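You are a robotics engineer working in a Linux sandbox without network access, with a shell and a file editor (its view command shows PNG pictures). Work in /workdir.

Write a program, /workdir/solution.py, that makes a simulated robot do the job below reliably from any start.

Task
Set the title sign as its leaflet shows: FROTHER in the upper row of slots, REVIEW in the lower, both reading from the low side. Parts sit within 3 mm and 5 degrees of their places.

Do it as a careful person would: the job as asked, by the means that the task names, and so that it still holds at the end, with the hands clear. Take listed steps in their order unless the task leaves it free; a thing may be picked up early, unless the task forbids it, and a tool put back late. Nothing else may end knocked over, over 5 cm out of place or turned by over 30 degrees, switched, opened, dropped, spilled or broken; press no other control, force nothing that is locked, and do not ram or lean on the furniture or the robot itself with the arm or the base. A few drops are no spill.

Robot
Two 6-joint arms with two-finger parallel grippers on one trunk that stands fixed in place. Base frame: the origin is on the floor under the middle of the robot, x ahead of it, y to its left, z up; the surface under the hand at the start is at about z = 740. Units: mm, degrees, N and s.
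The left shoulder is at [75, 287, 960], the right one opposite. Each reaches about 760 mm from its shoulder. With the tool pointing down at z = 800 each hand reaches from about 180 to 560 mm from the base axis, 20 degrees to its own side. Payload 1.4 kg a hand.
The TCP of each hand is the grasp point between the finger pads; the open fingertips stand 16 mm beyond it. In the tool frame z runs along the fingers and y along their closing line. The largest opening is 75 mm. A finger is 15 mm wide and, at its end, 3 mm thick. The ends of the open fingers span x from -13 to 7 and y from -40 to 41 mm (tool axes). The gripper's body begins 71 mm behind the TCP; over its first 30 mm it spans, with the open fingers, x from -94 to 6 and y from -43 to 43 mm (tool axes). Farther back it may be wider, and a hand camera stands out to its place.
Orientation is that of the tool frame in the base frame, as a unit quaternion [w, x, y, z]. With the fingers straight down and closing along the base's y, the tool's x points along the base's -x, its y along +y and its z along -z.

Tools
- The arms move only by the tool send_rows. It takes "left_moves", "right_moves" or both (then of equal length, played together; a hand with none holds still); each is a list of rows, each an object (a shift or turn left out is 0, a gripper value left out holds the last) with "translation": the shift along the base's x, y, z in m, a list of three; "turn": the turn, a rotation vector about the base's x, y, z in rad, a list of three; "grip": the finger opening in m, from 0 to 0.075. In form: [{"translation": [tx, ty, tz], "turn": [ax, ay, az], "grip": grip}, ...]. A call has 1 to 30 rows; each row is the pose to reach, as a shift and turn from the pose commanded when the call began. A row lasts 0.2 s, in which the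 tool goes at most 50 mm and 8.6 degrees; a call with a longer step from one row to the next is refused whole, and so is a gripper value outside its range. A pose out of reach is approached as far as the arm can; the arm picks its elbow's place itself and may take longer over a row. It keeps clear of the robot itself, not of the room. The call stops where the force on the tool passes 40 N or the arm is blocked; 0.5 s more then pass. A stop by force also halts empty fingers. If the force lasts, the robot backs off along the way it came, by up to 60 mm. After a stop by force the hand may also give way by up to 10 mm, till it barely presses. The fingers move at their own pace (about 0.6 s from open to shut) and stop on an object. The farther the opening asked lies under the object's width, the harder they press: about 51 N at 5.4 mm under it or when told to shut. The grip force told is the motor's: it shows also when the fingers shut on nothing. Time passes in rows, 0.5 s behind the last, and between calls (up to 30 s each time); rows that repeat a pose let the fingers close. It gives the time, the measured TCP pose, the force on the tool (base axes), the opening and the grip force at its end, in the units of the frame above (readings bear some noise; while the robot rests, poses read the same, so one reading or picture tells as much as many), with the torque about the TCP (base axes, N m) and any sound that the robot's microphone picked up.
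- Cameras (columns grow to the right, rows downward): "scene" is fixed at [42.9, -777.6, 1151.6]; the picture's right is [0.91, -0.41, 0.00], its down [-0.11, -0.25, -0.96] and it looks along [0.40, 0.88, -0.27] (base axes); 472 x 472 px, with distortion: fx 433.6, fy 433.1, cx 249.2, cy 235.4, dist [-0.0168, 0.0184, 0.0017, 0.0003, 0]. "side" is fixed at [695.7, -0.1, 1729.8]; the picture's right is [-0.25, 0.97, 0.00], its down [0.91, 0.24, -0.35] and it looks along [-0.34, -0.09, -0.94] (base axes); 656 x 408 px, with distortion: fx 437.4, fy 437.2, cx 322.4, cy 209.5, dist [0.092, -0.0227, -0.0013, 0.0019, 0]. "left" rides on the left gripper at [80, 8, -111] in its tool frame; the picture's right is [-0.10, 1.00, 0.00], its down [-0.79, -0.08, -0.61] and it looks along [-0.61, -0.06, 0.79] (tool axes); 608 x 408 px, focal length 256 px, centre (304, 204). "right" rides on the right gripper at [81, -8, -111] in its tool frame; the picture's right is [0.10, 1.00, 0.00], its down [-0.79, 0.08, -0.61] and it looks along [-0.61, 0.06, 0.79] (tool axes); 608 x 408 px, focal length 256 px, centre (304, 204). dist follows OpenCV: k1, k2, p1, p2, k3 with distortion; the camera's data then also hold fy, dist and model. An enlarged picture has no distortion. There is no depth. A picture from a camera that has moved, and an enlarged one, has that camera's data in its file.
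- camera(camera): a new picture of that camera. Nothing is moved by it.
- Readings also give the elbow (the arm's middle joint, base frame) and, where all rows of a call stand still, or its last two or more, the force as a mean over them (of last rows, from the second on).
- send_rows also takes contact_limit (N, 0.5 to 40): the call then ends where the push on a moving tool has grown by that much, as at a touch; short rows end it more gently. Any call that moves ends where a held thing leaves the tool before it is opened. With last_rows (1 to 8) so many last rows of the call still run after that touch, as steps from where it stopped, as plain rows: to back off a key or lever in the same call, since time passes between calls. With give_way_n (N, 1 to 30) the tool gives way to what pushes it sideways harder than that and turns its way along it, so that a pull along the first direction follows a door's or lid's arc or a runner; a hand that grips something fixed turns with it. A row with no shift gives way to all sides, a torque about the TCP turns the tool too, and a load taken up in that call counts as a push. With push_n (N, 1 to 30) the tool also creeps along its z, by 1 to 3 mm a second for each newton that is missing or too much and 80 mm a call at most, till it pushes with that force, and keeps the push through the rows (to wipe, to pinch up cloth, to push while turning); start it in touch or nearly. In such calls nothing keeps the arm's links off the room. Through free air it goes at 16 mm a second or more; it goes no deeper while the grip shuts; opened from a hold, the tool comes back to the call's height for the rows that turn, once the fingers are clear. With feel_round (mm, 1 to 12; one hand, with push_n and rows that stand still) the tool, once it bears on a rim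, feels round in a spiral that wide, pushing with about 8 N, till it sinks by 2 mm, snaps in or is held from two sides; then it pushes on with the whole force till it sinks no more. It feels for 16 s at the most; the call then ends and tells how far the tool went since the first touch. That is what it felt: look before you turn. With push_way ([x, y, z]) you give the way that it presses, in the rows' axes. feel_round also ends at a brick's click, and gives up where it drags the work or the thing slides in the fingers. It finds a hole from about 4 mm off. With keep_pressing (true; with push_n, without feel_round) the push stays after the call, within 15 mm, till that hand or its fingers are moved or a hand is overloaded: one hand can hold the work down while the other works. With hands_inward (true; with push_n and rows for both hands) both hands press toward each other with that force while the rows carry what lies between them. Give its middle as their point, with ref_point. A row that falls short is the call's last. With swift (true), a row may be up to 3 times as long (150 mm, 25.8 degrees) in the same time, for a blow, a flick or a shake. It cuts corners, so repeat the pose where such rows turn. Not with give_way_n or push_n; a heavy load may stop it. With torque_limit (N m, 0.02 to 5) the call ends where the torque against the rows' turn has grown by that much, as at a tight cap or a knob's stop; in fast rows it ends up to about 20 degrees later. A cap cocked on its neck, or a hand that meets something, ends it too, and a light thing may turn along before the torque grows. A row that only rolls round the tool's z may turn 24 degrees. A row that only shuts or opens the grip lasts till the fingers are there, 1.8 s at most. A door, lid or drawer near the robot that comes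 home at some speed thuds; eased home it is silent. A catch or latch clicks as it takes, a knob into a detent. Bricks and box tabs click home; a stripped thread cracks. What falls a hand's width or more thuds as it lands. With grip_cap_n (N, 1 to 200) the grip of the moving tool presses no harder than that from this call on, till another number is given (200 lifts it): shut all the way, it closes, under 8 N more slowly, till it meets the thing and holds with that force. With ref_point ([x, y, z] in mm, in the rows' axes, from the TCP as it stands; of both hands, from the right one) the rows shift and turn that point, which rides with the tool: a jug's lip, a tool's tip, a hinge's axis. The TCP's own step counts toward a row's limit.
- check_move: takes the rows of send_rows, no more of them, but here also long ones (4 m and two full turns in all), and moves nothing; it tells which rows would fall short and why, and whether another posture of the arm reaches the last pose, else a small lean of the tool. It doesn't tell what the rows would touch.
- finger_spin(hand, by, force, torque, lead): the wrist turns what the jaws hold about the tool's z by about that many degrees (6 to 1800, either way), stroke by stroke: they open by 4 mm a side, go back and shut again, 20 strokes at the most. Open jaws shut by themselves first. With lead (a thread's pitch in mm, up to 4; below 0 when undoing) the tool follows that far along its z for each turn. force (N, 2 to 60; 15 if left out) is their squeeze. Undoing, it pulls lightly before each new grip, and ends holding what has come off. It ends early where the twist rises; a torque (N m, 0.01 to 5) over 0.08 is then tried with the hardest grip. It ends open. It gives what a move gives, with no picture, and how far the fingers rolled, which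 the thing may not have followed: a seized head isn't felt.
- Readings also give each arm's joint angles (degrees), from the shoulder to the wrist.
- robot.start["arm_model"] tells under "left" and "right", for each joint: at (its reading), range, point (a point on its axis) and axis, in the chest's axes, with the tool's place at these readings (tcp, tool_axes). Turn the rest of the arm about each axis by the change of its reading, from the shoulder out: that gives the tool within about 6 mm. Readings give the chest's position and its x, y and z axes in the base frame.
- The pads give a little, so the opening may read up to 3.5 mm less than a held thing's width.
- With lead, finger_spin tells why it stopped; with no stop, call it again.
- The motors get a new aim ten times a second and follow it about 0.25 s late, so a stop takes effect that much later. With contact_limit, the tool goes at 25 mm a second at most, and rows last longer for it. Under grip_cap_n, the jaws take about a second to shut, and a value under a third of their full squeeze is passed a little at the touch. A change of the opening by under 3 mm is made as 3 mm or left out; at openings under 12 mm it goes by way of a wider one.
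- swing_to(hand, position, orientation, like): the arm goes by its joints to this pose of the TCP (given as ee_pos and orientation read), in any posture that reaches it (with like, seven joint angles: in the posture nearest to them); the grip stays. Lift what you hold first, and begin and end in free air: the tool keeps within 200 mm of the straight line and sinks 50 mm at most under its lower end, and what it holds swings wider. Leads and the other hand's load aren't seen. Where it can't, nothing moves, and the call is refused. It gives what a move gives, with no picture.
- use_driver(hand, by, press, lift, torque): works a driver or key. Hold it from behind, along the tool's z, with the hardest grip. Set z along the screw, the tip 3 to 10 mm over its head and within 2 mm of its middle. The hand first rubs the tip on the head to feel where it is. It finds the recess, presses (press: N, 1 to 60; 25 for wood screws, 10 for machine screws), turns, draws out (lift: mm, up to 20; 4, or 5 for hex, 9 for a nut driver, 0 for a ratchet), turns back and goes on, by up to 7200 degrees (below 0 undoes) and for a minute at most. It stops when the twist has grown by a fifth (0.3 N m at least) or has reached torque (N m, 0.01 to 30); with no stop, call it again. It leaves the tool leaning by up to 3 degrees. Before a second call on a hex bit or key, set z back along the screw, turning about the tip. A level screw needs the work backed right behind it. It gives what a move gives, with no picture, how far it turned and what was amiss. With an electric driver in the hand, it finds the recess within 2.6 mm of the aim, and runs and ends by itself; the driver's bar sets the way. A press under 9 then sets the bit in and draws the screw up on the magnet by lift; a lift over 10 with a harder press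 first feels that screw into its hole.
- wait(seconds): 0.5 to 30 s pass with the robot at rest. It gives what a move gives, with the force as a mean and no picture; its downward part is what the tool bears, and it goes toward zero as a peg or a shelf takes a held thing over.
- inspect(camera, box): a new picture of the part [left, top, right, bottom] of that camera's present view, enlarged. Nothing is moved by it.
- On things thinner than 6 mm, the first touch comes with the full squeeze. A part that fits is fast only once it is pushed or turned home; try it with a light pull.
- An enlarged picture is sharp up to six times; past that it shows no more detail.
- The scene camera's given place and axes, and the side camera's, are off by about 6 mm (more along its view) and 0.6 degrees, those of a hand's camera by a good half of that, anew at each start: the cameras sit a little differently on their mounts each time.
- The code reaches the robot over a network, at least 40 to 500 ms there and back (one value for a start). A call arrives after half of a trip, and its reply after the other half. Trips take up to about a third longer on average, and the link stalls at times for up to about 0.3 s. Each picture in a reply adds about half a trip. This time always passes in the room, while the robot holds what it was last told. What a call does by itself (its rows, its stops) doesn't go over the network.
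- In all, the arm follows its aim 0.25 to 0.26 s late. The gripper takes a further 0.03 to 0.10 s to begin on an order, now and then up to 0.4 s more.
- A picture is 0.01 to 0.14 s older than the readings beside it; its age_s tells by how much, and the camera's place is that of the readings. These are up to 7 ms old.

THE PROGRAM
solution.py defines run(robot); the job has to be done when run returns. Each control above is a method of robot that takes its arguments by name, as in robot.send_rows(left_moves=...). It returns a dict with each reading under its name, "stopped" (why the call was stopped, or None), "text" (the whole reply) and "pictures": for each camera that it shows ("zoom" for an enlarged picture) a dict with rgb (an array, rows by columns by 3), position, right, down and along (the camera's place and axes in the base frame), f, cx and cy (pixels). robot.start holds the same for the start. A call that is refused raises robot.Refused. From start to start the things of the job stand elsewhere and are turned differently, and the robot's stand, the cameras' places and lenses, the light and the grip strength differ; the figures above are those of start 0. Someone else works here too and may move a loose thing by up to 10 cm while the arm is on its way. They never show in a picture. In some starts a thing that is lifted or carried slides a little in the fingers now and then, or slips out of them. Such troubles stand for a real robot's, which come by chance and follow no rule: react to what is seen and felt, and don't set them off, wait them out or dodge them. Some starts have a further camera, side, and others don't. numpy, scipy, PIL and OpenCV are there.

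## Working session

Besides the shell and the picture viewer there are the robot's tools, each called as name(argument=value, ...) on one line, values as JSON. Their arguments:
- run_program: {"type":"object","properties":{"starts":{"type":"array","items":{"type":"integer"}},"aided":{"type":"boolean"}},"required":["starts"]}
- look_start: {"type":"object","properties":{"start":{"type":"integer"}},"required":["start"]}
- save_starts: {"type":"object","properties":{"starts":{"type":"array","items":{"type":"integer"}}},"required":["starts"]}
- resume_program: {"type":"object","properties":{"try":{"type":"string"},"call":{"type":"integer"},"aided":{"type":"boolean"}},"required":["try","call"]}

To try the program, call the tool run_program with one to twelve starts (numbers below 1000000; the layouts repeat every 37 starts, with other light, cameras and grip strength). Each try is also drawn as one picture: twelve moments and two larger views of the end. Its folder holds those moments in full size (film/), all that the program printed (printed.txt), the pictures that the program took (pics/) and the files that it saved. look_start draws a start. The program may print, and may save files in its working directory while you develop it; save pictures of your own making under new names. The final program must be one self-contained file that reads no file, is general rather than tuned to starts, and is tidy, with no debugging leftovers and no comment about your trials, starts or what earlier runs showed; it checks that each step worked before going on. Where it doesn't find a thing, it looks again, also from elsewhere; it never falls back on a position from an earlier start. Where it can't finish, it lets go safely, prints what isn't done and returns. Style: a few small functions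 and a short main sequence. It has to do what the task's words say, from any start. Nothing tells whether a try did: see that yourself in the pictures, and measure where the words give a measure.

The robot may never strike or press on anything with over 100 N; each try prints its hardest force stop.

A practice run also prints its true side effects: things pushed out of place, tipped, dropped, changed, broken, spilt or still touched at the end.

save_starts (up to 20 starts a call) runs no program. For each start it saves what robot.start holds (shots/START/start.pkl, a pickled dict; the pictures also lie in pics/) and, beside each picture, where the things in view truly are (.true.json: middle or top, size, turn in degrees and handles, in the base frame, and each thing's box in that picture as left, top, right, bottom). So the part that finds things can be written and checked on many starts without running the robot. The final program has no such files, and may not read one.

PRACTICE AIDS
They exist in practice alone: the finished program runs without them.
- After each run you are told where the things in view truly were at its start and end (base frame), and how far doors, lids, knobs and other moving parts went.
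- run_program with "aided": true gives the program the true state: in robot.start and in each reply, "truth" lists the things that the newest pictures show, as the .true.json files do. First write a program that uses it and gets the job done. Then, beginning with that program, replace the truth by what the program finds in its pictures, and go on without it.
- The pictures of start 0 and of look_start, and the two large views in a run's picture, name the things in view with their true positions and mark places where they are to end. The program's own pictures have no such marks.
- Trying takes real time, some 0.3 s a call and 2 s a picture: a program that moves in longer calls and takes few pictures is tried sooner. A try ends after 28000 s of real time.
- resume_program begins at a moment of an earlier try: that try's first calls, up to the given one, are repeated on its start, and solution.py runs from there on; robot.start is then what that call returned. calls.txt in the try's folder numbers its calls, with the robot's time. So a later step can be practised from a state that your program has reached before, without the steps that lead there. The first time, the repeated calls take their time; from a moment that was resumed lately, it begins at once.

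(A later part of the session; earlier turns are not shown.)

```bash
cd /workdir; cat src/g_letters.py src/h_survey.py
```

```text
# ---------------------------------------------------------------- finding the letters

def tints(view):
    logs = np.log(cv2.GaussianBlur(view.rgb.astype(np.float32), (0, 0), 1.2) + 10)
    return logs[..., ::2] - logs[..., 1:2]


def table_tint(views):
    """The commonest tint that one camera sees on the table before the robot."""
    spots = np.array(list(itertools.product(range(280, 600, 8), range(-220, 160, 8), [TABLE])))
    seen = np.vstack([sample(tints(view), view.pixels(spots))[view.shows(spots, [])] for view in views])
    crowd = (norm(seen[::7, None] - seen[::23], axis=2) < 0.03).sum(1)
    return np.median(seen[norm(seen - seen[::7][crowd.argmax()], axis=1) < 0.06], axis=0)


def colours(view):
    """How much each pixel looks like brass, and like bare table."""
    red, blue = np.moveaxis(tints(view) - view.table, -1, 0)
    brass = np.exp(-((red + 0.4 * blue - 0.19) / 0.07) ** 4 - ((blue + 0.17) / 0.17) ** 4)
    return np.dstack([np.maximum(brass, 0.7 * (view.rgb[..., 0] > 250)), np.exp(-((red ** 2 + blue ** 2) / 0.007) ** 2)])


def unshaded(view, base, height, cell):
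    """Where the view shows the map at that height, past the base."""
    shown = view.flatten(np.ones(view.rgb.shape[:2], np.float32), height, cell)
    eye = view.pose[:3, 3] - [0, 0, TABLE + height]
    for block in outer_blocks(base):
        if block[:, 2].max() > height:
            corners = apply(base.pose, block) - [0, 0, TABLE + height]
            shadow = eye + (corners - eye) * eye[2] / (eye[2] - np.maximum(corners[:, 2:], 0))
            cv2.fillConvexPoly(shown, cv2.convexHull(((shadow[:, :2] - CORNER) / cell).astype(np.int32)), 0)
    return shown


def carve(views, base, heights, cell=2, masked=()):
    """For each height the share of the views in which a place of the map looks like brass, and like table."""
    votes = np.zeros((len(heights), CELLS[0] // cell, CELLS[1] // cell, 3), np.float32)
    for view in views:
        image = cv2.dilate(np.dstack([colours(view), np.ones(view.rgb.shape[:2])]).astype(np.float32), np.ones((3, 3)))
        for thing in masked:
            cv2.fillConvexPoly(image, cv2.convexHull(view.pixels(corners(thing)).astype(np.int32)), 0)
        for layer, height in zip(votes, heights):
            layer += view.flatten(image, height, cell) * unshaded(view, base, height, cell)[..., None]
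    return votes[..., :2] / (votes[..., 2:] + 0.4), votes[..., 2]


ON_TABLE, IN_SLOT = [5, 5, 0.3, 0.1, 0.1, 12], [1, 1, 3, 1, 1, 1]  # how far a letter may be off its guess
SYMMETRIC, LOPSIDED = "HIOTVW", "EFLPR"
LYING = [shift(z=8) @ turn(x=angle) @ shift(z=-31) for angle in (93.7, -93.7)]  # on the back, on the face


def merit(fit):
    return (fit.support - 0.25) * (fit.count + 10)


def showing(views, pose, things):
    return [view for view in views if view.shows(apply(pose, box(-9, 9, -9, 9, 25, 60)), things[:1]).any()]


def near(things, pose, reach=170):
    return [thing for thing in things if distance(thing.pose, pose) < reach + thing.shape.radius]


def readings(views, pose, others, spread):
    """For each letter, the better of its fits either way round at about that pose."""
    return {name: max((Fit(views, [Thing(name, pose @ turn(z=yaw))], spread, (6, 3), others)
                       for yaw in (0, 180)[:1 + (name in LOPSIDED)]), key=merit) for name in SYMMETRIC + LOPSIDED}


def brass_spots(views, base):
    shares, seen = carve(views, base, (22, 30, 38, 46, 54))
    brass = cv2.GaussianBlur((shares[..., 0] ** 3).mean(0), (0, 0), 3)
    green = carve(views, base, (0,))[0][0, ..., 1] > 0.4
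    peaks = (brass == ndimage.maximum_filter(brass, 25)) & (brass > 0.06) & ndimage.maximum_filter(green, 31)
    return [(CORNER + 2 * np.array([x, y]), brass[y, x]) for y, x in np.argwhere(peaks)]


def feet_on_table(views, base):
    feet = []
    for spot, brass in brass_spots(views, base):
        close = showing(views, standing(*spot, 0), [base])
        if close and base.shape.gap(apply(inv(base.pose), np.array([[*spot, TABLE + 5]])))[0] > 0:
            foot = max((Fit(close, [Thing("foot", standing(*spot, yaw))], ON_TABLE, (14, 8, 5, 3), [base])
                        for yaw in range(0, 180, 30)), key=merit)
            if foot.support > 0.25 or brass > 0.25:
                feet.append(Thing("foot", upright(foot.pose)))
    return feet


def feet_in_slots(views, base):
    feet = []
    for place in PLACES:
        pose = slot(base, place)
        fit = max((Fit(showing(views, pose, []), [Thing(wanted(place), shift(z=z) @ pose)], IN_SLOT, (6, 3), [base])
                   for z in (0, SLOT_DEPTH)), key=merit)
        LOG('slot', place, fit, merit(fit), deg6(inv(pose) @ fit.pose)) #DBG
        if fit.support > 0.3:
            feet.append(Thing("foot", fit.pose))
    return feet


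def name_letters(views, base, feet):
    """Tells which letter stands on each foot; where it is close, the letters that the sign needs are preferred."""
    found = [readings(showing(views, foot.pose, [base]), foot.pose,
                      [base] + [other for other in near(feet, foot.pose) if other is not foot],
                      IN_SLOT if foot.pose[2, 3] > TABLE + 5 else ON_TABLE) for foot in feet]
    found = [fits for fits in found if max(fits.values(), key=merit).support > 0.45]
    names = [max(fits, key=lambda name: merit(fits[name])) for fits in found]
    gains = np.array([[max(merit(fits[wanted(place)]) - merit(fits[name]) + 20, 0) for place in PLACES]
                      for fits, name in zip(found, names)]).reshape(-1, len(PLACES))
    for i, j in zip(*linear_sum_assignment(gains, maximize=True)):
        names[i] = wanted(PLACES[j]) if gains[i, j] else names[i]
    LOG('named', *['%s:%.0f/%+.0f' % (n, merit(f[n]), merit(f[n]) - max(merit(f[k]) for k in f if k != n)) for n, f in zip(names, found)]) #DBG
    return [Thing(name, fits[name].pose) for fits, name in zip(found, names)]


def stray_spots(views, base, known):
    """Places low over the table or the base where the views agree on brass that no known letter explains."""
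    cell, heights = 3, np.arange(6, 130, 6)
    shares, seen = carve(views, base, heights, cell, known)
    ground = ndimage.maximum_filter(height_map([base]), 41)[::cell, ::cell]
    by_table = ndimage.maximum_filter(shares[0, ..., 1] > 0.4, 35)
    brass = (shares[..., 0] * seen / (seen + 0.7)) ** 3 * (heights[:, None, None] < ground + 50) * by_table
    density = ndimage.gaussian_filter(brass, (1, 3, 3))
    peaks = np.argwhere((density == ndimage.maximum_filter(density, (7, 13, 13))) & (density > 0.02))
    LOG('spots', *['%.2f' % d for d in np.sort(density[tuple(peaks.T)])[::-1]]) #DBG
    return [np.r_[CORNER + [cell * x, cell * y], TABLE + heights[z]] for z, y, x in peaks[np.argsort(-density[tuple(peaks.T)])]]


class Volume:
    """A cube about a spot, in cells of 2 mm: how far the views agree on brass there, and on an edge."""

    def __init__(self, views, spot, others):
        self.spot, self.corner, votes = spot, spot - 55, 0
        grid = self.corner + 2 * np.moveaxis(np.indices((56, 56, 56)), 0, -1)
        for view in views:
            contrast = norm(np.dstack(view.slopes) / 5000, axis=2)
            image = np.dstack([colours(view)[..., 0], contrast / (contrast + 0.08), np.ones_like(contrast)])
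            shown = view.shows(grid[2::4, 2::4, 2::4].reshape(-1, 3), others).reshape(14, 14, 14, 1)
            votes += sample(image.astype(np.float32), view.pixels(grid)) * np.kron(shown, np.ones((4, 4, 4, 1)))
        brass, edges = np.moveaxis(votes[..., :2] / (votes[..., 2:] + 0.7), -1, 0)
        self.brass = np.where(grid[..., 2] > TABLE - 2, brass ** 2 - 0.25, -1)
        self.edges = edges - ndimage.gaussian_filter(edges, 3.5)

    def read(self, values, poses, points):
        cells = np.clip(np.round((apply(poses, points) - self.corner) / 2).astype(int), 0, 55)
        return values[cells[..., 0], cells[..., 1], cells[..., 2]].mean(-1)

    def search(self, name, poses, freedom):
        """The four best poses of a letter, found by trying ever smaller changes of the best ones so far."""
        random, shape, centre = np.random.default_rng(0), SHAPES[name], np.array([0, 0, 38])
        grid = np.array(list(itertools.product(range(-14, 15, 4), (-3, 3), range(FOOT_HEIGHT + 2, LETTER_HEIGHT, 6))), float)
        glyph, creases = grid[shape.gap(grid) < 0] - centre, shape.points[::2] - centre
        for keep, tries, size in ((600, 8, 6), (250, 20, 4), (100, 40, 2.5), (50, 60, 1.5), (40, 60, 0.8)):
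            steps, tried = random.normal(0, size, (tries, len(poses), 6)) * freedom, np.tile(poses, (tries, 1, 1, 1))
            turns = Rotation.from_rotvec(steps[1:, :, 3:].reshape(-1, 3) / 30).as_matrix().reshape(tries - 1, -1, 3, 3)
            tried[1:, :, :3, :3] = turns @ poses[:, :3, :3]
            tried[1:, :, :3, 3] += steps[1:, :, :3]
            edges = ndimage.gaussian_filter(self.edges, size / 4) * (5 + 2.5 * size)
            scores = self.read(self.brass, tried, glyph) + self.read(edges, tried, creases)
            poses = tried[scores.argmax(0), np.arange(len(poses))][np.argsort(-scores.max(0))[:keep]]
        distinct = [pose for i, pose in enumerate(poses) if (abs(poses[:i] - pose)[:, :3, :3].max((1, 2)) > 0.35).all()]
        return [pose @ shift(*-centre) for pose in distinct[:4]]

    def likely_poses(self, name):
        """In any attitude, and lying flat on the table."""
        anyhow = np.tile(shift(*self.spot), (2000, 1, 1))
        anyhow[:, :3, :3] = Rotation.random(len(anyhow), np.random.default_rng(0)).as_matrix()
        flat = np.array([standing(*self.spot[:2], yaw) @ attitude @ shift(z=38) for yaw in range(0, 360, 5) for attitude in LYING])
        return self.search(name, anyhow, 1) + self.search(name, flat, [1, 1, 0, 0, 0, 1])


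def find_stray(views, base, known, names):
    """One of these letters in any attitude: fallen, leaning, or perched on the base."""
    for spot in stray_spots(views, base, known)[:12]:
        close, others = showing(views, shift(*spot - [0, 0, 30]), [base]), [base, *near(known, shift(*spot))]
        if close:
            volume = Volume(close, spot, others)
            name, fit = max(((name, Fit(close, [Thing(name, pose)], [4, 4, 4, 8, 8, 8], (8, 5, 3), others))
                             for name in sorted(set(names)) for pose in volume.likely_poses(name)), key=lambda pair: merit(pair[1]))
            LOG('spot', spot, name, fit, merit(fit)) #DBG
            letter = Thing(name, fit.pose)
            if fit.support > 0.52 and all(norm(middle(letter) - middle(other)) > 17 for other in known):
                return letter
    return None


def add_strays(views, base, letters, names):
    """Adds to the letters that stand in order those of the named ones that don't."""
    while missing := Counter(names) - Counter(letter.name for letter in letters):
        stray = find_stray(views, base, letters, missing)
        if stray is None:
            break
        letters.append(stray)


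def align(views, things):
    """Shifts the views of one camera so that they show the things where they stand."""
    fit = Fit(views, things, [3, 3, 3, 0.5, 0.5, 0.5], (8, 5, 3))
    if fit.support > 0.35:
        for view in views:
            view.pose = inv(fit.move) @ view.pose
    return fit


# ---------------------------------------------------------------- surveying the table

class Table:
    """What stands on the table: the base, the letters in their slots, the loose letters, and the rest."""

    def __init__(self, base, letters, bare, clutter):
        self.base, self.bare, self.clutter, self.seated, self.loose = base, bare, clutter, {}, []
        for letter in letters:
            self.add(letter)

    def add(self, letter):
        for place in PLACES:
            if letter.name == wanted(place) and any(sits_at(letter.pose, goal) for goal in self.goals(place)):
                self.seated[place] = letter
                return
        self.loose.append(letter)

    def things(self, but=None):
        return [thing for thing in [self.base, *self.seated.values(), *self.loose] if thing is not but]

    def heights(self, but=None):
        heights = np.maximum(self.clutter, height_map(self.things(but)))
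        heights[:, :STAND_FRONT - int(CORNER[0])] = STAND_HEIGHT
        return heights

    def goals(self, place):
        return [slot(self.base, place) @ turn(z=yaw) for yaw in (0, 180)[:1 + (wanted(place) in SYMMETRIC)]]

    def unfilled(self):
        return [place for place in PLACES if place not in self.seated]

    def movable(self):
        """The loose letters that belong in the sign; the spare ones have to stay where they are."""
        return [letter for letter in self.loose if letter.name in map(wanted, self.unfilled())]

    def cleared(self, filled=()):
        """The table as it would be without the movable letters, and with more places filled."""
        letters = [thing for thing in self.things(self.base) if thing not in self.movable()]
        return Table(self.base, letters + [Thing(wanted(place), slot(self.base, place)) for place in filled],
                     self.bare, self.clutter)


def sits_at(pose, goal):
    off = untwist(inv(goal) @ pose)
    return norm(off[:2]) < 6 and off[2] < 5 and norm(off[3:]) < np.radians(6)


def map_table(views, things):
    """Where the table is bare or under known things, and heights that stand for all that isn't known."""
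    shares, seen = (cv2.resize(layers[0], CELLS[::-1]) for layers in carve(views, things[0], (0,)))
    known = ndimage.maximum_filter(height_map(things) > 0, 25)
    green = cv2.morphologyEx(np.uint8(shares[..., 1] > 0.15), cv2.MORPH_OPEN, np.ones((9, 9)))
    inside = cv2.fillConvexPoly(np.zeros_like(green), cv2.convexHull(cv2.findNonZero(green)), 1)
    unknown = cv2.morphologyEx(np.uint8((green == 0) & ~known & (seen > 0.5)), cv2.MORPH_OPEN, np.ones((13, 13)))
    by_base = ndimage.maximum_filter(height_map(things[:1]) > 0, 91)
    return (inside > 0) & (known | (green > 0)), unknown * np.where(inside, 80, 40 * ~by_base).astype(np.uint8)


def scene_views(robot, size=160):
    picture = robot.start["pictures"]["scene"]
    pixels = View(picture, camera_pose(picture)).pixels(box(200, 750, -430, 280, TABLE, TABLE + 80))
    limits = picture["rgb"].shape[1::-1]
    xs, ys = (np.linspace(min(low, limit - size), max(high - size, 0), int(np.ceil((high - low) / size))).astype(int)
              for low, high, limit in zip(*np.clip([pixels.min(0), pixels.max(0)], 0, limits), limits))
    pictures = [robot.inspect(camera="scene", box=[int(n) for n in (x, y, x + size, y + size)])["pictures"]["zoom"]
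                for y in ys for x in xs]
    return [View(picture, camera_pose(picture)) for picture in pictures]


def viewpoint(arm, target, azimuth, elevation, reach):
    """Joints with which the camera sees the target, as nearly from there as the arm can."""
    changes = itertools.product(range(-40, 41, 10), range(-15, 16, 5), range(-150, 151, 30))
    for turned, raised, farther in sorted(changes, key=lambda change: norm(np.divide(change, [1, 0.6, 5]))):
        pose = (pointing(target, azimuth + turned, 73 - elevation - raised) @ turn(y=-17) @ shift(z=-reach - farther)
                @ turn(y=17) @ shift(-80, 0, 111))
        joints = arm.solve(pose)
        if slack(joints) > 6 and pose[2, 3] > 930 and joints[2] < 125 and abs(joints[0]) < 75:
            return joints
    return None


def tour(arm, base):
    """Looks at the table from several sides."""
    (x, y), stops = base.pose[:2, 3], []
    for ahead, azimuth, elevation, reach in [(x - 70, 0, 48, 400), (320, 15, 62, 380), (330, 65, 48, 400),
                                             (x - 110, 45, 42, 400), (x - 100, 90, 48, 400), (x + 70, 85, 45, 430),
                                             (x + 40, 30, 50, 380)]:
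        joints = viewpoint(arm, [ahead, y, TABLE + 30], -azimuth * arm.side, elevation, reach)
        if joints is not None:
            arm.drive([joints], grip=0 if arm.knows_fingers else 75)
            if not arm.knows_fingers:
                arm.knows_fingers = find_fingers(arm, arm.look(area=[182, 150, 426, 313]))
                arm.grip(0)
            stops.append(Stop(arm, [arm.look(area=[left, 0, left + 304, 204]) for left in (0, 304)]))
    arm.park()
    return stops


def survey(robot, arms, spares):
    for arm in arms:
        arm.park()
    scene = scene_views(robot)
    fit = find_base(scene)
    base = Thing("base", upright(fit.pose))
    for view in scene:
        view.pose = base.pose @ inv(fit.pose) @ view.pose
    tours = [tour(arm, base) for arm in arms]
    cameras = [scene] + [[view for stop in stops for view in stop.views] for stops in tours]
    for views in cameras:
        tint = table_tint(views)
        for view in views:
            view.table = tint
    for arm, stops in zip(arms, tours):
        calibrate(arm, stops, [base], rough=True)
        calibrate(arm, stops, [base])
    views = sum(cameras, [])
    feet = feet_on_table(views, base)
    for arm, stops in zip(arms, tours):
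        calibrate(arm, stops, [base, *feet])
        arm.tint = stops[0].views[0].table
    for group in [scene] + [stop.views for stops in tours for stop in stops]:
        align(group, [base, *feet])
    VIEWS(views, base) #DBG
    letters = name_letters(views, base, feet_on_table(views, base) + feet_in_slots(views, base))
    add_strays(views, base, letters, [*map(wanted, PLACES), *[spare.name for spare in spares]])
    return Table(base, letters, *map_table(views, [base, *letters]))
```

```bash
cd /workdir; cat src/i_plan.py src/j_work.py
```

```text
# ---------------------------------------------------------------- planning

GRIP_HEIGHTS = dict(L=20, O=45, R=49, P=49, H=54, V=59, W=59)  # where a letter is widest; the top bar for the others
THICKNESS = 12
APPROACH, RELEASE = 14, 6  # how much wider than the letter the fingers open
TIGHTNESS = {10: 0, 7: 0.05, 4: 0.3, 2: 0.8, 1: 2, 0: 4}  # what it costs to pass things by so many mm


class Grasp:
    """`hold` is the tool's pose in the letter's frame."""

    def __init__(self, arm, hold, width, cost):
        self.arm, self.hold, self.width, self.cost = arm, hold, width, cost


class Stance:
    """A pose at which a letter is gripped or let go, and by how much the fingers open there."""

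    def __init__(self, pose, cost=0.0, play=APPROACH, askew=False):
        self.pose, self.cost, self.play, self.askew = pose, cost, play, askew


def grasps(arms, name):
    """Grasps of a standing letter: across its width and across its faces, at all tilts, and some higher up."""
    width, height = widest(name)
    kinds = [(90, width, height), (-90, width, height), (0, THICKNESS, min(height, 50)), (180, THICKNESS, min(height, 50))]
    ways = [(tilt, rise * np.sin(np.radians(tilt))) for rise, least in ((0, -18), (13, 18)) for tilt in range(least, 70, 3)]
    return [Grasp(arm, pointing([0, 0, height + rise], azimuth, tilt) @ shift(3, 0, -6), across, 0.6 * (rise > 0))
            for arm in arms for azimuth, across, height in kinds for tilt, rise in ways]


def pinches(arms, name):
    """Grasps of a fallen letter with the fingertips: across its width, its faces, its foot and its length."""
    width, height = widest(name)
    spans = [(shift(z=height) @ turn(z=90), width, 135, 0), (shift(z=height), THICKNESS, 135, 0.2),
             (shift(z=8) @ turn(z=90), 35, 180, 0.3), (shift(-12 * (name in "HLVW"), 0, 31) @ turn(x=90), LETTER_HEIGHT, 180, 0.6)]
    return [Grasp(arm, span @ pointing([0, 0, 0], azimuth, tilt) @ shift(z=-13.5), across, cost)
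            for arm in arms for span, across, most, cost in spans for azimuth in (0, 180) for tilt in range(-most, most, 6)]


def widest(name):
    """A letter's width, and the height at which it is gripped."""
    return 2 * SHAPES[name].corners[8:, 0].max(), GRIP_HEIGHTS.get(name, 56)


def starts(letter):
    """The letter as it is, and turned by as much as closing fingers set straight."""
    ways = [Stance(letter.pose), Stance(letter.pose, 2, RELEASE)]
    if stands(letter.pose):
        ways += [Stance(letter.pose @ turn(z=yaw), abs(yaw) / 12, APPROACH + abs(yaw) / 2, True) for yaw in (-35, -24, -12, 12, 24, 35)]
    else:
        ways += [Stance(shift(z=rise) @ letter.pose, rise / 2) for rise in (2, 4)]
    return ways


def slot_stances(table, place):
    return [Stance(goal, 0, RELEASE) for goal in table.goals(place)]


def attitude(letter):
    """The letter as it is turned, resting on the origin."""
    return shift(*-middle(letter)[:2], -corners(letter)[:, 2].min()) @ letter.pose


def free_stances(table, letter, lying=False):
    """Stances on bare table, cheaper where there is more room and near the letter."""
    attitudes, least_gap = ([np.eye(4)], 34) if not lying else (LYING + [attitude(letter)] * int(abs(letter.pose[2, 1]) < 0.3), 48)
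    gaps = ndimage.distance_transform_edt(table.bare & (table.heights(but=letter) == 0))
    spots = [(x, y, gaps[int(y - CORNER[1]), int(x - CORNER[0])]) for x in range(240, 541, 25) for y in range(-350, 301, 25)]
    return [Stance(standing(x, y, yaw) @ pose, max(least_gap + 21 - gap, 0) / 30 + distance(standing(x, y, 0), letter.pose) / 1000)
            for x, y, gap in spots if gap > least_gap for yaw in range(0, 360, 30) for pose in attitudes]


def strain(arm, tools):
    """What tool poses cost for being near the arm's limits, much tilted, lopsided, or like ones that failed."""
    ease = np.minimum(arm.slack(tools), arm.slack(shift(z=25) @ tools))
    costs = 1 + 2 * np.exp(-np.maximum(ease, 0) / 7) + abs(np.degrees(np.arccos(-tools[:, 2, 2].clip(-1, 1))) - 20) / 100
    costs += np.where(abs(tools[:, 2, 1]) < 0.75, 2 * abs(tools[:, 2, 1]), np.inf)
    for pose in arm.shunned:
        costs += 1.5 * (norm((tools - pose)[:, :3, 3], axis=1) < 25) * (tools[:, :3, 2] @ pose[:3, 2] > 0.97)
    return np.where(ease > 1, costs, np.inf)


def efforts(options, stances):
    """The cost of each grasp at each stance, as far as the arms are concerned."""
    poses, costs, askew = map(np.array, zip(*[(stance.pose, stance.cost, stance.askew) for stance in stances]))
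    return np.transpose([strain(grasp.arm, poses @ grasp.hold) + grasp.cost + np.where(askew & (grasp.width > THICKNESS), np.inf, costs)
                         for grasp in options])


def with_room(room, options, stance, costs):
    """Adds to the grasps' costs at a stance what their lack of room costs."""
    return [cost + TIGHTNESS.get(room.around(stance.pose @ grasp.hold, hand_skin(grasp.width + stance.play)), np.inf)
            if np.isfinite(cost) else cost for grasp, cost in zip(options, costs)]


def least_cost(arms, room, letter, stances):
    options = (grasps if stands(letter.pose) else pinches)(arms, letter.name)
    return min(min(with_room(room, options, *pair)) for pair in zip(stances, efforts(options, stances)))


def route(arms, table, letter, goals):
    """The cheapest way to one of the goals: its cost, and stances and grasps by turns (None if there is no way)."""
    room, firsts = Room(table.heights(but=letter)), starts(letter)
    if stands(letter.pose):
        options, stances = grasps(arms, letter.name), firsts + goals + free_stances(table, letter)
    else:
        options, stances = pinches(arms, letter.name), firsts + goals + free_stances(table, letter, lying=True)
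    costs, nodes, checked = efforts(options, stances), stances + options, set()
    while goals:
        rows, columns = np.nonzero(np.isfinite(costs))
        graph = csr_array((costs[rows, columns], (rows, columns + len(stances))), (len(nodes),) * 2)
        totals, before, _ = dijkstra(graph, False, len(firsts) + np.arange(len(goals)), True, min_only=True)
        chain = [totals[:len(firsts)].argmin()]
        while before[chain[-1]] >= 0:
            chain.append(before[chain[-1]])
        if len(chain) == 1:
            break
        if checked.issuperset(chain[::2]):
            return totals[chain[0]], [nodes[i] for i in chain]
        for row in {*range(len(firsts)), *chain[::2]} - checked:
            checked.add(row)
            costs[row] = with_room(room, options, stances[row], costs[row])
    return np.inf, None


def best_route(arms, table, letters, goals):
    """The letter that is brought to one of the goals most cheaply, and its way."""
    routes = [(*route(arms, table, letter, goals), letter) for letter in letters]
    _, way, letter = min(routes, key=lambda found: found[0], default=(0, None, None))
    return letter, way


# ---------------------------------------------------------------- looking closely

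def seek(view, things, others, spread):
    """The best fit of things that move together, in a close view."""
    centre = middle(things[0])
    moves = [shift(*apply(move, centre[None])[0] - centre) for move in rough_moves([view], things, 5.5)[:6]]
    return best(Fit([view], [Thing(thing.name, move @ thing.pose) for thing in things], spread, (12, 7, 4, 3),
                    [other for other in others if other not in things]) for move in [np.eye(4), *moves])


def in_sight(view, letter, others):
    points = apply(letter.pose, letter.shape.points)
    return view.shows(points, [other for other in others if other is not letter]).mean() > 0.45


def locate(arm, view, things, others, spread):
    """Corrects the arm's pose by where the view shows things."""
    fit = seek(view, things, others, spread)
    LOG('locate', *[t.name for t in things], fit, deg6(inv(things[0].pose) @ fit.pose), view, [Thing(t.name, fit.pose @ inv(things[0].pose) @ t.pose) for t in things], others) #DBG
    if fit.support < 0.35:
        raise Trouble(f"the {things[0].name} is not where it was")
    change = things[0].pose @ inv(fit.pose)
    arm.drift, view.pose = change @ arm.drift, change @ view.pose


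def locate_base(arm, view, table, spot, others=()):
    locate(arm, view, [table.base, *near(table.seated.values(), spot, 70)], [*table.things(), *others], [4, 4, 4, 1, 1, 1])


def held_letter(arm):
    return Thing(arm.held, arm.pose @ inv(arm.hold))


def check_hold(arm, view=None, others=()):
    """Sees how the letter lies in the hand."""
    view = view or arm.look(corners(held_letter(arm)))
    for turns in ([0], range(-75, 76, 15)):
        fit = best(seek(view, [Thing(arm.held, arm.pose @ turn(y=angle) @ inv(arm.hold))], others, [3, 4, 3, 6, 4, 4])
                   for angle in turns)
        if fit.support > 0.45:
            break
    LOG('in hand', arm.held, fit, deg6(inv(held_letter(arm).pose) @ fit.pose), view, [Thing(arm.held, fit.pose)], others) #DBG
    if fit.support < 0.3:
        raise Trouble(f"the {arm.held} is not seen in the hand")
    arm.hold = inv(fit.pose) @ arm.pose


# ---------------------------------------------------------------- picking and placing

def over(tool):
    """The pose from which the fingers come down on either side of a thing."""
    up = np.array([0, 0, 1]) - tool[2, 1] * tool[:3, 1]
    return shift(*32 * up / norm(up)) @ tool


def lower(arm, tool):
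    """Comes down to a pose in free air, and checks the height."""
    arm.glide(tool, sway=NOD, by=arm.above(over(tool), 0))
    for _ in range(3):
        high = arm.pose[2, 3] - tool[2, 3]
        LOG('high', high) #DBG
        if abs(high) < 3:
            break
        arm.glide(shift(z=-np.clip(high / 2, -4, 4)) @ tool, sway=NOD)


def pick(table, letter, stance, grasp):
    arm, tool = grasp.arm, stance.pose @ grasp.hold
    arm.travel(over(tool), 18, grip=min(grasp.width + stance.play, 75))
    view, around = arm.look(apply(letter.pose, box(-35, 35, -35, 35, -5, 70))), near(table.things(), letter.pose)
    marks = [letter] if in_sight(view, letter, around) else near(around, letter.pose, 70)
    locate(arm, view, marks, around, [5, 5, 4, 1, 1, 4 if len(marks) == 1 and stands(letter.pose) else 1])
    lower(arm, tool)
    LOG('at grasp', deg6(inv(stance.pose) @ arm.pose @ inv(grasp.hold))) #DBG
    arm.hold = inv(stance.pose if stance.askew else letter.pose) @ arm.pose
    arm.grip(0)
    LOG('opening', arm.opening, grasp.width) #DBG
    if not -6 < arm.opening - grasp.width < 7:
        arm.grip(grasp.width + stance.play)
        raise Trouble(f"the {letter.name} was not caught")
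    arm.held = letter.name
    table.loose.remove(letter)
    arm.glide(arm.above(arm.pose, 32))
    check_hold(arm, others=table.things())


def convey(table, arm, tool, height):
    """Carries the held letter to `height` over a tool pose, no higher on the way than it has to be."""
    arm.target, arm.drift = tool, np.eye(4)
    start = arm.pose_at(arm.aim)
    high = np.array(arm.spaced(arm.column(tool, 0)[:1], arm.column(start, 0)[0], 20))
    poses = np.array([start, *map(arm.pose_at, high), arm.above(tool, height)])
    placed = apply(poses, np.vstack([hand_skin(arm.opening), apply(inv(arm.hold), LETTER_SKIN)]))
    ground = ndimage.maximum_filter(table.heights(), 2 * CLEARANCE + 1)[cells(placed)]
    rises = (TABLE + ground + CLEARANCE - placed[..., 2]).max(1)
    levels = ndimage.maximum_filter1d(poses[:, 2, 3] + rises, 3).clip(max=TRAVEL)
    low = arm.solve(np.array([shift(z=level - pose[2, 3]) @ pose for pose, level in zip(poses, levels)])[1:-1])
    across = np.where(slack(low)[:, None] > 0, low, high)
    LOG('convey', levels.round()[::3]) #DBG
    arm.drive(settled([*arm.column(start, 0, levels[0])[::-1], *across, *arm.column(tool, height, levels[-1])], SWAY))


CLEARANCE = 22


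def let_go(arm, play):
    arm.grip(arm.opening + 2 + play)
    arm.held = None
    arm.lift()


def has_room(arm, room, tools, play, margin=1):
    return np.all(arm.slack(tools) > -4) and np.all(room.around(tools, hand_skin(arm.opening + play)) >= margin)


def put_down(table, arm, pose):
    if not has_room(arm, Room(table.heights()), pose @ arm.hold, APPROACH, 0):
        raise Trouble(f"the {arm.held} has shifted in the hand")
    convey(table, arm, pose @ arm.hold, 30)
    check_hold(arm, others=table.things())
    return set_down(table, arm, pose)


def set_down(table, arm, pose):
    arm.glide(shift(z=-9) @ pose @ arm.hold, step=5)
    LOG('down', deg6(inv(pose) @ held_letter(arm).pose)) #DBG
    letter = Thing(arm.held, shift(*(held_letter(arm).pose - pose)[:2, 3]) @ pose)
    let_go(arm, APPROACH)
    table.add(letter)
    return letter


def slot_offset(table, arm, goal):
    """Looks at the held letter and the base. Gives the letter's offset from the goal, and whether it showed itself."""
    view = arm.look(np.vstack([corners(held_letter(arm)), apply(goal, box(-55, 55, -30, 30, 0, SLOT_DEPTH))]))
    locate_base(arm, view, table, goal, [held_letter(arm)])
    shown = in_sight(view, held_letter(arm), table.things())
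    if shown:
        check_hold(arm, view, table.things())
    LOG('offset', deg6(inv(goal) @ held_letter(arm).pose), shown) #DBG
    return (inv(goal) @ held_letter(arm).pose)[:3, 3], shown


def leant(goal, lean, slide, height):
    """A letter's pose over its slot, leant (degrees along x and y) so that one corner of its foot is the lowest."""
    corner = np.array([17.5, 9, 0]) * np.sign(lean + [0])
    return goal @ shift(*corner + [*slide, height]) @ turn(-lean[1], lean[0]) @ shift(*-corner)


def choose_lean(table, arm, goal):
    """Toward the free end of the row, and toward the robot or away from it as far as there is room."""
    room, along, toward = Room(table.heights()), np.sign(goal[:3, 0] @ table.base.pose[:3, 0]), -np.sign(goal[0, 1])
    if not has_room(arm, room, goal @ arm.hold, 0, 0):
        raise Trouble(f"the {arm.held} has shifted in the hand")
    for sideways, across in itertools.product((6, -6, 0), (12, -12, 8, -8, 5, -5, 0)):
        lean = [sideways * along, across * toward]
        poses = np.array([leant(goal, lean, [0, 0], 7), leant(goal, lean, -4 * np.sign(lean), 15)])
        if has_room(arm, room, poses @ arm.hold, 0, 2):
            break
    return lean


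def ease_in(arm, goal, lean):
    """Dips a corner of the foot into the slot, slides it into the slot's corner, and sets the letter upright.

    Small sways and taps keep the arm's joints from sticking.
    """
    rows, reach = np.arange(28), np.clip(np.divide(lean, [6, 10]), -1, 1)
    parts = np.interp(rows, [15, 21], [1, 0])
    slides = np.interp(rows, [7, 15, 21, 26], [-5, 5, 4, 0])
    heights = np.interp(rows, [0, 7, 15, 21, 25], [18, 4, 1, -3, -6])
    side = np.cross([0, 0, 1], goal[:3, 3] - arm.shoulder)
    sways = 3 * np.sin(rows * np.pi / 2)[:, None] * side / norm(side) + (-1) ** rows[:, None] * np.array([0, 0, 4])
    poses = [shift(*fade * sway) @ leant(goal, [part * angle for angle in lean], slide * reach, height)
             for part, slide, height, sway, fade in zip(parts, slides, heights, sways, np.interp(rows, [-1, 2, 23, 27], [0, 1, 1, 0]))]
    arm.glide(leant(goal, lean, -5 * reach, 24) @ arm.hold, sway=SWAY)
    arm.drive(list(arm.solve(np.array(poses) @ arm.hold)))


def insert(table, arm, goal):
    hover, bias, shown = SLOT_DEPTH + 22, np.zeros(2), False
    for _ in range(8):
        lean = choose_lean(table, arm, goal)
        if shown:
            arm.glide(arm.above(goal @ arm.hold, hover), sway=SWAY)
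        else:
            convey(table, arm, goal @ arm.hold, hover)
        slot_offset(table, arm, goal)
        ease_in(arm, goal @ shift(*bias), lean)
        offset, shown = slot_offset(table, arm, goal)
        LOG('RES', arm.held, lean, bias, offset, 'MISS' if offset[2] >= 7 else '') #DBG
        if offset[2] < 7:
            table.add(Thing(arm.held, goal))
            return let_go(arm, RELEASE)
        bias = np.clip(bias - 1.3 * np.sign(offset[:2]) * (abs(offset[:2]) > 2), -4, 4)
        if not shown:
            arm.lift()
            check_hold(arm)
    raise Trouble(f"the {arm.held} doesn't go into its slot")


def carry(arms, table, letters, goals):
    """Brings one of the letters to one of the goals, by way of the table where it has to be gripped anew."""
    for _ in range(6):
        letter, way = best_route(arms, table, letters, goals)
        if way is None:
            break
        start, grasp, end = way[:3]
        LOG('=====', letter.name, len(way) // 2, grasp.arm.name, grasp.width, 'tilt', np.degrees(np.arccos(-(start.pose @ grasp.hold)[2, 2])), 'high' * int(grasp.cost > 0), 'start', float(start.cost), letter.pose[:3, 3], '->', end.pose[:3, 3]) #DBG
        arms[grasp.arm is arms[0]].park()
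        pick(table, letter, start, grasp)
        if end.pose[2, 3] > TABLE + 8 and stands(end.pose):
            insert(table, grasp.arm, end.pose)
        else:
            letters = [put_down(table, grasp.arm, end.pose)]
        if end in goals:
            return True
    return False


def clear_lane(arms, table, points, but=None):
    """Moves the letters that stand in the way of these points elsewhere."""
    lane = KDTree(points[points[:, 2] < TABLE + LETTER_HEIGHT + 10, :2])
    for letter in table.movable():
        if letter is not but and lane.query(letter.pose[:2, 3])[0] < 30:
            LOG('blocker', letter.name) #DBG
            goals = [stance for stance in free_stances(table, letter) if lane.query(stance.pose[:2, 3])[0] > 45]
            if not carry(arms, table, [letter], goals):
                raise Trouble(f"the {letter.name} can't be moved out of the way")


def bring(arms, table, letters, goals):
    """Like carry, but moves other letters aside if they block every way."""
    if carry(arms, table, letters, goals):
        return True
    letters = [letter for letter in letters if letter in table.loose]
    letter, way = best_route(arms, table.cleared(), letters, goals)
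    if way is None:
        return False
    hands = [apply(stance.pose @ grasp.hold, hand_skin(grasp.width + stance.play)) for stance, grasp in (way[:2], way[:-3:-1])]
    clear_lane(arms, table, np.vstack(hands), but=letter)
    return carry(arms, table, [letter], goals)


# ---------------------------------------------------------------- sliding the base

def slot_cost(arms, table, place, pull=0):
    """What the best grasp costs at a slot when its turn comes, with the base pulled that far toward the robot."""
    moved = pulled(table, pull).cleared(PLACES[:PLACES.index(place)])
    return least_cost(arms, Room(moved.heights()), Thing(wanted(place), np.eye(4)), slot_stances(moved, place))


def pulled(table, pull):
    """The table as it would be with the base pulled toward the robot, and without the movable letters."""
    moved = [Thing(thing.name, shift(-pull) @ thing.pose) for thing in [table.base, *table.seated.values()]]
    return Table(moved[0], moved[1:] + table.cleared().loose, table.bare, table.clutter)


def pull_to_free(arms, table):
    """How far the base has to come toward the robot for a letter behind it to be picked up."""
    behind = [letter for letter in table.movable() if middle(letter)[0] > table.base.pose[0, 3]]
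    for pull, letter in itertools.product(range(40, int(table.base.pose[0, 3]) - 350, 20), behind):
        if least_cost(arms, Room(pulled(table, pull - 20).heights()), letter, starts(letter)) < 5:
            return pull
    return 0


def pull_needed(arms, table, places):
    """How far the base has to come toward the robot for these slots to be well in reach."""
    if all(slot_cost(arms, table, place) < 3.5 for place in places):
        return 0
    return next((pull for pull in range(20, 260, 10) if all(slot_cost(arms, table, place, pull) < 2 for place in places)), 0)


def end_grip(arm, table, travel):
    """The pose in which the shut fingertips face this arm's end of the base, and the direction into that end."""
    base, parts = table.base.pose, np.linspace(0, travel, 6)
    end = np.sign(base[1, 0]) * arm.side
    inward, cleared = -end * base[:3, 0], table.cleared()
    tools = np.array([pointing(apply(base, np.array([[end * 168, 22, height]]))[0], -arm.side * azimuth, tilt) @ shift(z=-16)
                      for height in (20, 26, 32) for azimuth in range(20, 91, 5) for tilt in range(20, 60, 3)])
    room, rest = Room(cleared.heights()), Room(np.maximum(table.clutter, height_map(cleared.loose)))
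    margins = np.min([room.around(tools, hand_skin(0))] + [rest.around(shift(x) @ tools, hand_skin(0)) for x in parts], axis=0)
    costs = np.max([strain(arm, shift(*inward * press + [x, 0, 0]) @ tools) for x in parts for press in (0, SQUEEZE)], axis=0)
    costs += [TIGHTNESS.get(margin, np.inf) for margin in margins] + (tools[:, 2, 3] - TABLE) / 60 - 2 * tools[:, :3, 2] @ inward
    if np.isinf(costs.min()):
        raise Trouble(f"the {arm.name} hand can't get at the end of the base")
    LOG('end grip', arm.name, costs.min(), margins[costs.argmin()], tools[costs.argmin()][:3, 3], tools[costs.argmin()][:3, 2] * 100) #DBG
    return tools[costs.argmin()], inward


SQUEEZE = 55  # mm that each hand is sent toward the base's end; the soft arms turn that into a light push


def slide_base(arms, table, travel):
    """Takes the base by its ends between the fingertips of both hands, and slides it along x."""
    grips = {arm: end_grip(arm, table, travel) for arm in arms}
    swept = np.vstack([apply(table.base.pose, skin(box(-160, 160, -50, 50, 0, 1), 10)),
                       *[apply(tool, hand_skin(0))[::3] for tool, _ in grips.values()]])
    clear_lane(arms, table, np.vstack([swept + [x, 0, 0] for x in np.linspace(0, 1.1 * travel, 20)]))
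    for arm in arms:
        arm.park()
    for arm, (tool, _) in grips.items():
        arm.travel(tool, 70, grip=0)
        locate_base(arm, arm.look(apply(shift(*tool[:3, 3]), box(-60, 60, -70, 70, -30, 60))), table, tool)
        lower(arm, tool)
    far = travel + 15 * np.sign(travel)
    marks = [(0, 0), (SQUEEZE, 0), (SQUEEZE, far), (SQUEEZE, travel), (-8, travel)]
    for start, stop in zip(marks, marks[1:]):
        steps = np.linspace(start, stop, int(norm(np.subtract(stop, start)) / 6) + 2)
        play({arm: [arm.solve(shift(*inward * press + [x, 0, 0]) @ tool) for press, x in steps] for arm, (tool, inward) in grips.items()})
        LOG('slide', stop, *[(arm.pose - tool)[:3, 3] for arm, (tool, _) in grips.items()]) #DBG
    for arm in arms:
        arm.lift()
```

```bash
cd /workdir; cat src/k_main.py src/dev_common.py src/dev_drop.py; cat t40.py t35.py t46.py core.py
```

```text
# ---------------------------------------------------------------- the job

def free_hand(arm, table):
    """After trouble: lifts the hand, and puts down what it still holds."""
    if arm.upset:
        arm.regain()
    if arm.held and arm.opening > 5:
        letter, room = held_letter(arm), Room(table.heights())
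        stances = [stance for lying in (False, True) for stance in sorted(free_stances(table, letter, lying), key=lambda stance: stance.cost)]
        poses = (stance.pose for stance in stances if arm.slack(stance.pose @ arm.hold) > 5
                 and has_room(arm, room, stance.pose @ arm.hold, APPROACH, 4))
        pose = next(poses, shift(*stances[0].pose[:3, 3]) @ attitude(letter))
        convey(table, arm, pose @ arm.hold, 30)
        set_down(table, arm, pose)
    arm.held = None


def astray(table, spares):
    """The spare letters that are no longer about where and as they first stood, each with that place."""
    return [(letter, spare.pose) for spare in spares for letter in table.loose if letter.name == spare.name and (
        distance(letter.pose, spare.pose) > 35 or norm(untwist(inv(spare.pose) @ letter.pose)[3:]) > np.radians(22))]


def tidy(arms, table, spares):
    """Stands up letters that lie or perch somewhere, the topmost first, and puts spare ones back."""
    for letter in sorted(table.movable(), key=lambda letter: -middle(letter)[2]):
        if letter in table.loose and (not stands(letter.pose) or letter.pose[2, 3] > TABLE + 3):
            bring(arms, table, [letter], free_stances(table, letter))
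    for letter, pose in astray(table, spares):
        clear_lane(arms, table, apply(pose, LETTER_SKIN))
        bring(arms, table, [letter], [Stance(shift(x, y) @ pose @ turn(z=yaw), norm([x, y, yaw]) / 20)
                                      for x in (-15, 0, 15) for y in (-15, 0, 15) for yaw in (-10, 0, 10)])


def fetch_hindmost(arms, table):
    """Brings to the front the letters that a full sign would put out of reach."""
    full = Room(table.cleared(PLACES).heights())
    for letter in sorted(table.movable(), key=lambda letter: letter.pose[0, 3]):
        if letter in table.loose and letter.pose[0, 3] > table.base.pose[0, 3] and least_cost(arms, full, letter, starts(letter)) > 3:
            front = [stance for stance in free_stances(table, letter) if stance.pose[0, 3] < table.base.pose[0, 3] - 90]
            bring(arms, table, [letter], front)


def fill_rows(arms, table):
    """Fills the slots in the leaflet's order. Gives how far the base has to be pulled before it can go on."""
    for row in range(len(ROWS)):
        places = [place for place in table.unfilled() if place[0] == row]
        if pull := pull_needed(arms, table, places):
            return pull
        for place in places:
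            letters = [letter for letter in table.loose if letter.name == wanted(place) and stands(letter.pose)]
            bring(arms, table, letters, slot_stances(table, place))
    return pull_to_free(arms, table)


def main(robot):
    arms = [Arm(robot, name) for name in ("left", "right")]
    table, spares, home = None, [], None
    for _ in range(ROUNDS):
        try:
            for arm in arms:
                free_hand(arm, table)
            table = survey(robot, arms, spares)
            SURVEYED(table) #DBG
            spares = spares or table.cleared().loose
            x = table.base.pose[0, 3]
            if table.unfilled() or astray(table, spares):
                tidy(arms, table, spares)
                fetch_hindmost(arms, table)
                pull = fill_rows(arms, table)
                if pull:
                    home = home or x
                    slide_base(arms, table, -pull)
            elif home and abs(home - x) > 25:
                slide_base(arms, table, home - x)
            else:
                break
        except (Trouble, robot.Refused) as trouble:
            print(trouble)
            LOG('TROUBLE', trouble) #DBG
            for arm in arms:
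                arm.shun()
    for arm in arms:
        arm.park()
    print("unfilled", table.unfilled())


ROUNDS = 8

import os,pickle,time
np.set_printoptions(precision=1,suppress=True,linewidth=200)
START=os.getcwd().split('start')[-1];NPIC=[0];REC=[None]
def deg6(P): d=untwist(P);return np.r_[d[:3],np.degrees(d[3:])]
def LOG(*a):
    out=[]
    for i,x in enumerate(a):
        if isinstance(x,Fit): out.append('s%.2f n%d'%(x.support,x.count))
        elif isinstance(x,View):
            im=(255*(x.rgb[:,:,::-1]/255.)**0.7).astype(np.uint8).copy()
            for t in a[i+1]:
                for px,py in outline(x,t,[o for o in a[i+2] if o.name!=t.name])[1]: cv2.circle(im,(int(px*16),int(py*16)),14,(0,0,255),-1,cv2.LINE_AA,4)
            NPIC[0]+=1;cv2.imwrite('d%03d.jpg'%NPIC[0],im,[1,90]);out.append('#%d'%NPIC[0]);break
        elif isinstance(x,float): out.append('%.1f'%x)
        else: out.append(str(x))
    open('log.txt','a').write('%d '%(REC[0].n if REC[0] else 0)+' '.join(out)+'\n')
def SURVEYED(T):
    LOG('SURVEY base',T.base.pose[:2,3],heading(T.base.pose),'seated',''.join(l.name for l in T.seated.values()),'loose',*['%s(%.0f,%.0f,%.0f)'%(l.name,*l.pose[:2,3],heading(l.pose)) for l in T.loose])
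    pickle.dump(dict(base=T.base.pose,letters=[(l.name,l.pose) for l in T.things()[1:]],bare=T.bare,clutter=T.clutter),open('table%d.pkl'%REC[0].n,'wb'))
def VIEWS(views,base):
    pickle.dump((base.pose,[dict(png=cv2.imencode('.png',v.rgb)[1],pose=v.pose,f=v.focal,c=v.centre,hand=v.hand,table=v.table) for v in views]),open('views%d.pkl'%REC[0].n,'wb'))
HOOK=[None]
class Recorder:
    def __init__(s,robot):
        s.r,s.n,s.Refused,s.start=robot,0,robot.Refused,robot.start;REC[0]=s
        if robot.start['t']>1:
            robot.start['pictures']={n:robot.camera(camera=n)['pictures'][n] for n in('left','right','scene')}
            robot.start.setdefault('chest position',[0,0,960.])
        pickle.dump(robot.start,open('start.pkl','wb'))
    def __getattr__(s,m):
        def call(**k):
            r=HOOK[0](s.r,m,k) if HOOK[0] else getattr(s.r,m)(**k)
            s.n+=1
            d={a:b for a,b in r.items() if a!='pictures'};d['pictures']={c:{a:b for a,b in p.items() if a!='rgb'} for c,p in r.get('pictures',{}).items()}
            pickle.dump((m,k,d),open('rec.pkl','ab'));return r
        return call
def run(robot):
    import traceback
    try: globals().get('dev',main)(Recorder(robot))
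    except Exception: LOG(traceback.format_exc());print('EXC')
RNG=np.random.default_rng(int(START));DROP=[None]
def drop_hook(arms):
    def hook(r,m,k):
        held=[a for a in arms if a.held and a.name+'_moves' in k]
        if m!='send_rows' or not held or DROP[0] is None: return getattr(r,m)(**k)
        a=held[0];rows=k[a.name+'_moves']
        if DROP[0]>=len(rows): DROP[0]-=len(rows);return r.send_rows(**k)
        n=DROP[0];DROP[0]=None;rows=rows[:n+3]
        for x in rows[n:]: x['grip']=(a.opening+7)/1000
        r.send_rows(**{a.name+'_moves':rows})
        o=r.send_rows(**{a.name+'_moves':[dict(grip=0.0)]*4})
        LOG('DROPPED',a.held,o[a.name+'_ee_pos'],o[a.name+'_gripper_width'])
        o['stopped']='fake slip';return o
    return hook
def dev(robot):
    arms=[Arm(robot,n) for n in('left','right')];HOOK[0]=drop_hook(arms)
    table=survey(robot,arms);SURVEYED(table)
    for place in PLACES:
        DROP[0]=int(RNG.choice([RNG.integers(1,5),RNG.integers(6,22),RNG.integers(14,48)])) if RNG.random()<0.6 else None
        try: carry(arms,table,[l for l in table.loose if l.name==wanted(place)],slot_stances(table,place))
        except Trouble as e:
            LOG('TROUBLE',e);DROP[0]=None
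            for a in arms:
                if a.target is not None: a.shun();free_hand(a,table)
            seen=[]
            for a in arms:
                seen+=robot.camera(camera=a.name).get('truth',[]);a.park()
            for t in seen+robot.camera(camera='scene').get('truth',[]):
                if 'letter' in t['name'] and t.get('tilt',0)>10:
                    cv2.circle(table.clutter,(int(t['centre'][0]-CORNER[0]),int(t['centre'][1]-CORNER[1])),42,int(t['centre'][2]-TABLE+25),-1)
    SURVEYED(survey(robot,arms))
from t35 import *
os.environ['V']='1'
for k in (2,12,15,17,20,19):
    arms,T=get(k);t=time.time()
    for p in PLACES[:7]:
        l=max((l for l in T.loose if l.name==wanted(p)),key=lambda l:l.pose[0,3]);T.loose.remove(l);T.add(Thing(l.name,slot(T.base,p)))
    T.clutter[ndimage.maximum_filter(height_map([T.base])>0,91)&(T.clutter==40)]=0
    pull=pull_needed(arms,T,PLACES[7:]);print(k,pull,time.time()-t)
    for a in arms:
        try: end_grip(a,T,-(pull or 40))
        except Trouble as e: print(e)
from core import *
import pickle,time
class R_: start=pickle.load(open('/workdir/runs/020_start0/start.pkl','rb'))
TB=pickle.load(open('/workdir/cache/tables.pkl','rb'))
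def get(k):
    D=TB[k];return [Arm(R_,n) for n in('left','right')],Table(Thing('base',D['base']),[Thing(*l) for l in D['letters']],D['bare'],D['clutter'])
if __name__=='__main__':
  for k in sorted(TB)[int(sys.argv[1])::2]:
    arms,T=get(k);t=time.time();line=[]
    for p in PLACES:
        c=wanted(p);res=[(route(arms,T,l,T.goals(p)),l) for l in T.loose if l.name==c]
        (cost,g,to),l=min(res,key=lambda x:x[0][0]);line.append('%s%.0f'%(c,cost)+('(%.0f,%.0f,%.0f)'%(*l.pose[:2,3],heading(l.pose)) if cost>7.5 else ''))
        T.loose.remove(l);T.seated[p]=Thing(c,T.goals(p)[0])
    print(k,'%.0f'%T.base.pose[0,3],'REV'*int(heading(T.base.pose)>0),*line,'%.0fs'%(time.time()-t),flush=True)
from fall import *
class R_: start=pickle.load(open('/workdir/runs/020_start0/start.pkl','rb'))
def get(a):
    c=f'cache/full{a}.pkl'
    if not os.path.exists(c):
        run,s=a.split('_');V,base,L=load_views(run,s);S=[Thing(*l) for l in pickle.load(open(f'cache/known{a}.pkl','rb'))];add_strays(V,base,S,'FROTHERREVIEWPL')
        pickle.dump((base.pose,[(l.name,l.pose) for l in S],*map_table(V,[base,*S])),open(c,'wb'))
    bp,S,bare,cl=pickle.load(open(c,'rb'))
    return [Arm(R_,n) for n in('left','right')],Table(Thing('base',bp),[Thing(*l) for l in S],bare,cl)
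def tilt(P): return np.degrees(np.arccos(np.clip(P[2,2],-1,1)))
if __name__=='__main__':
  for a in sys.argv[1:]:
    arms,T=get(a)
    for l in T.loose:
        if stands(l.pose) and l.pose[2,3]<745: continue
        t=time.time();c,way=route(arms,T,l,free_stances(T,l))
        print(a,l.name,middle(l).round(),'t%.0f'%tilt(l.pose),'cost %.1f'%c,*['%s w%.0f %.0f>%.0f'%(g.arm.name[0],g.width,180-tilt(s.pose@g.hold),180-tilt(e.pose@g.hold)) for s,g,e in zip(way[::2],way[1::2],way[2::2])] if way else '','%.0fs'%(time.time()-t),flush=True)
import glob,os,sys
_skip=os.environ.get('UPTO','z')
def LOG(*a):
    if os.environ.get('V'): print(*['s%.2f n%d'%(x.support,x.count) if isinstance(x,Fit) else '%.1f'%x if isinstance(x,float) else x for x in a if not isinstance(x,(View,list))])
def SURVEYED(T): pass
def VIEWS(*a): pass
for _f in sorted(glob.glob('/workdir/src/?_*.py')):
    if os.path.basename(_f)[0]<=_skip: exec(compile(open(_f).read(),_f,'exec'))
np.set_printoptions(precision=2,suppress=True,linewidth=200)
def bright(rgb): return (255*(rgb[:,:,::-1]/255.)**0.6).astype(np.uint8).copy()
def draw(v,things,others=(),im=None,col=(0,0,255),r=10):
    if im is None: im=bright(v.rgb)
    for t in things:
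        for x,y in outline(v,t,list(others)+list(things))[1]: cv2.circle(im,(int(x*16),int(y*16)),r,col,-1,cv2.LINE_AA,4)
    return im
def deg6(P): d=untwist(P);return np.r_[d[:3],np.degrees(d[3:])]
def truth_things(truth):
    out=[]
    for t in truth:
        if 'centre' not in t: continue
        if 'sign base' in t['name']: out.insert(0,Thing('base',standing(*t['centre'][:2],t['yaw'])))
        elif 'letter block' in t['name']: out.append(Thing(t['name'][0].upper(),standing(*t['centre'][:2],t['yaw'])))
    return out
def sheet(ims,n,path='/workdir/v/a.jpg',scale=1):
    ims=list(ims)+[ims[0]*0]*(-len(ims)%n)
    im=np.vstack([np.hstack(ims[i:i+n]) for i in range(0,len(ims),n)])
    cv2.imwrite(path,cv2.resize(im,None,fx=scale,fy=scale,interpolation=cv2.INTER_AREA),[1,88])
```

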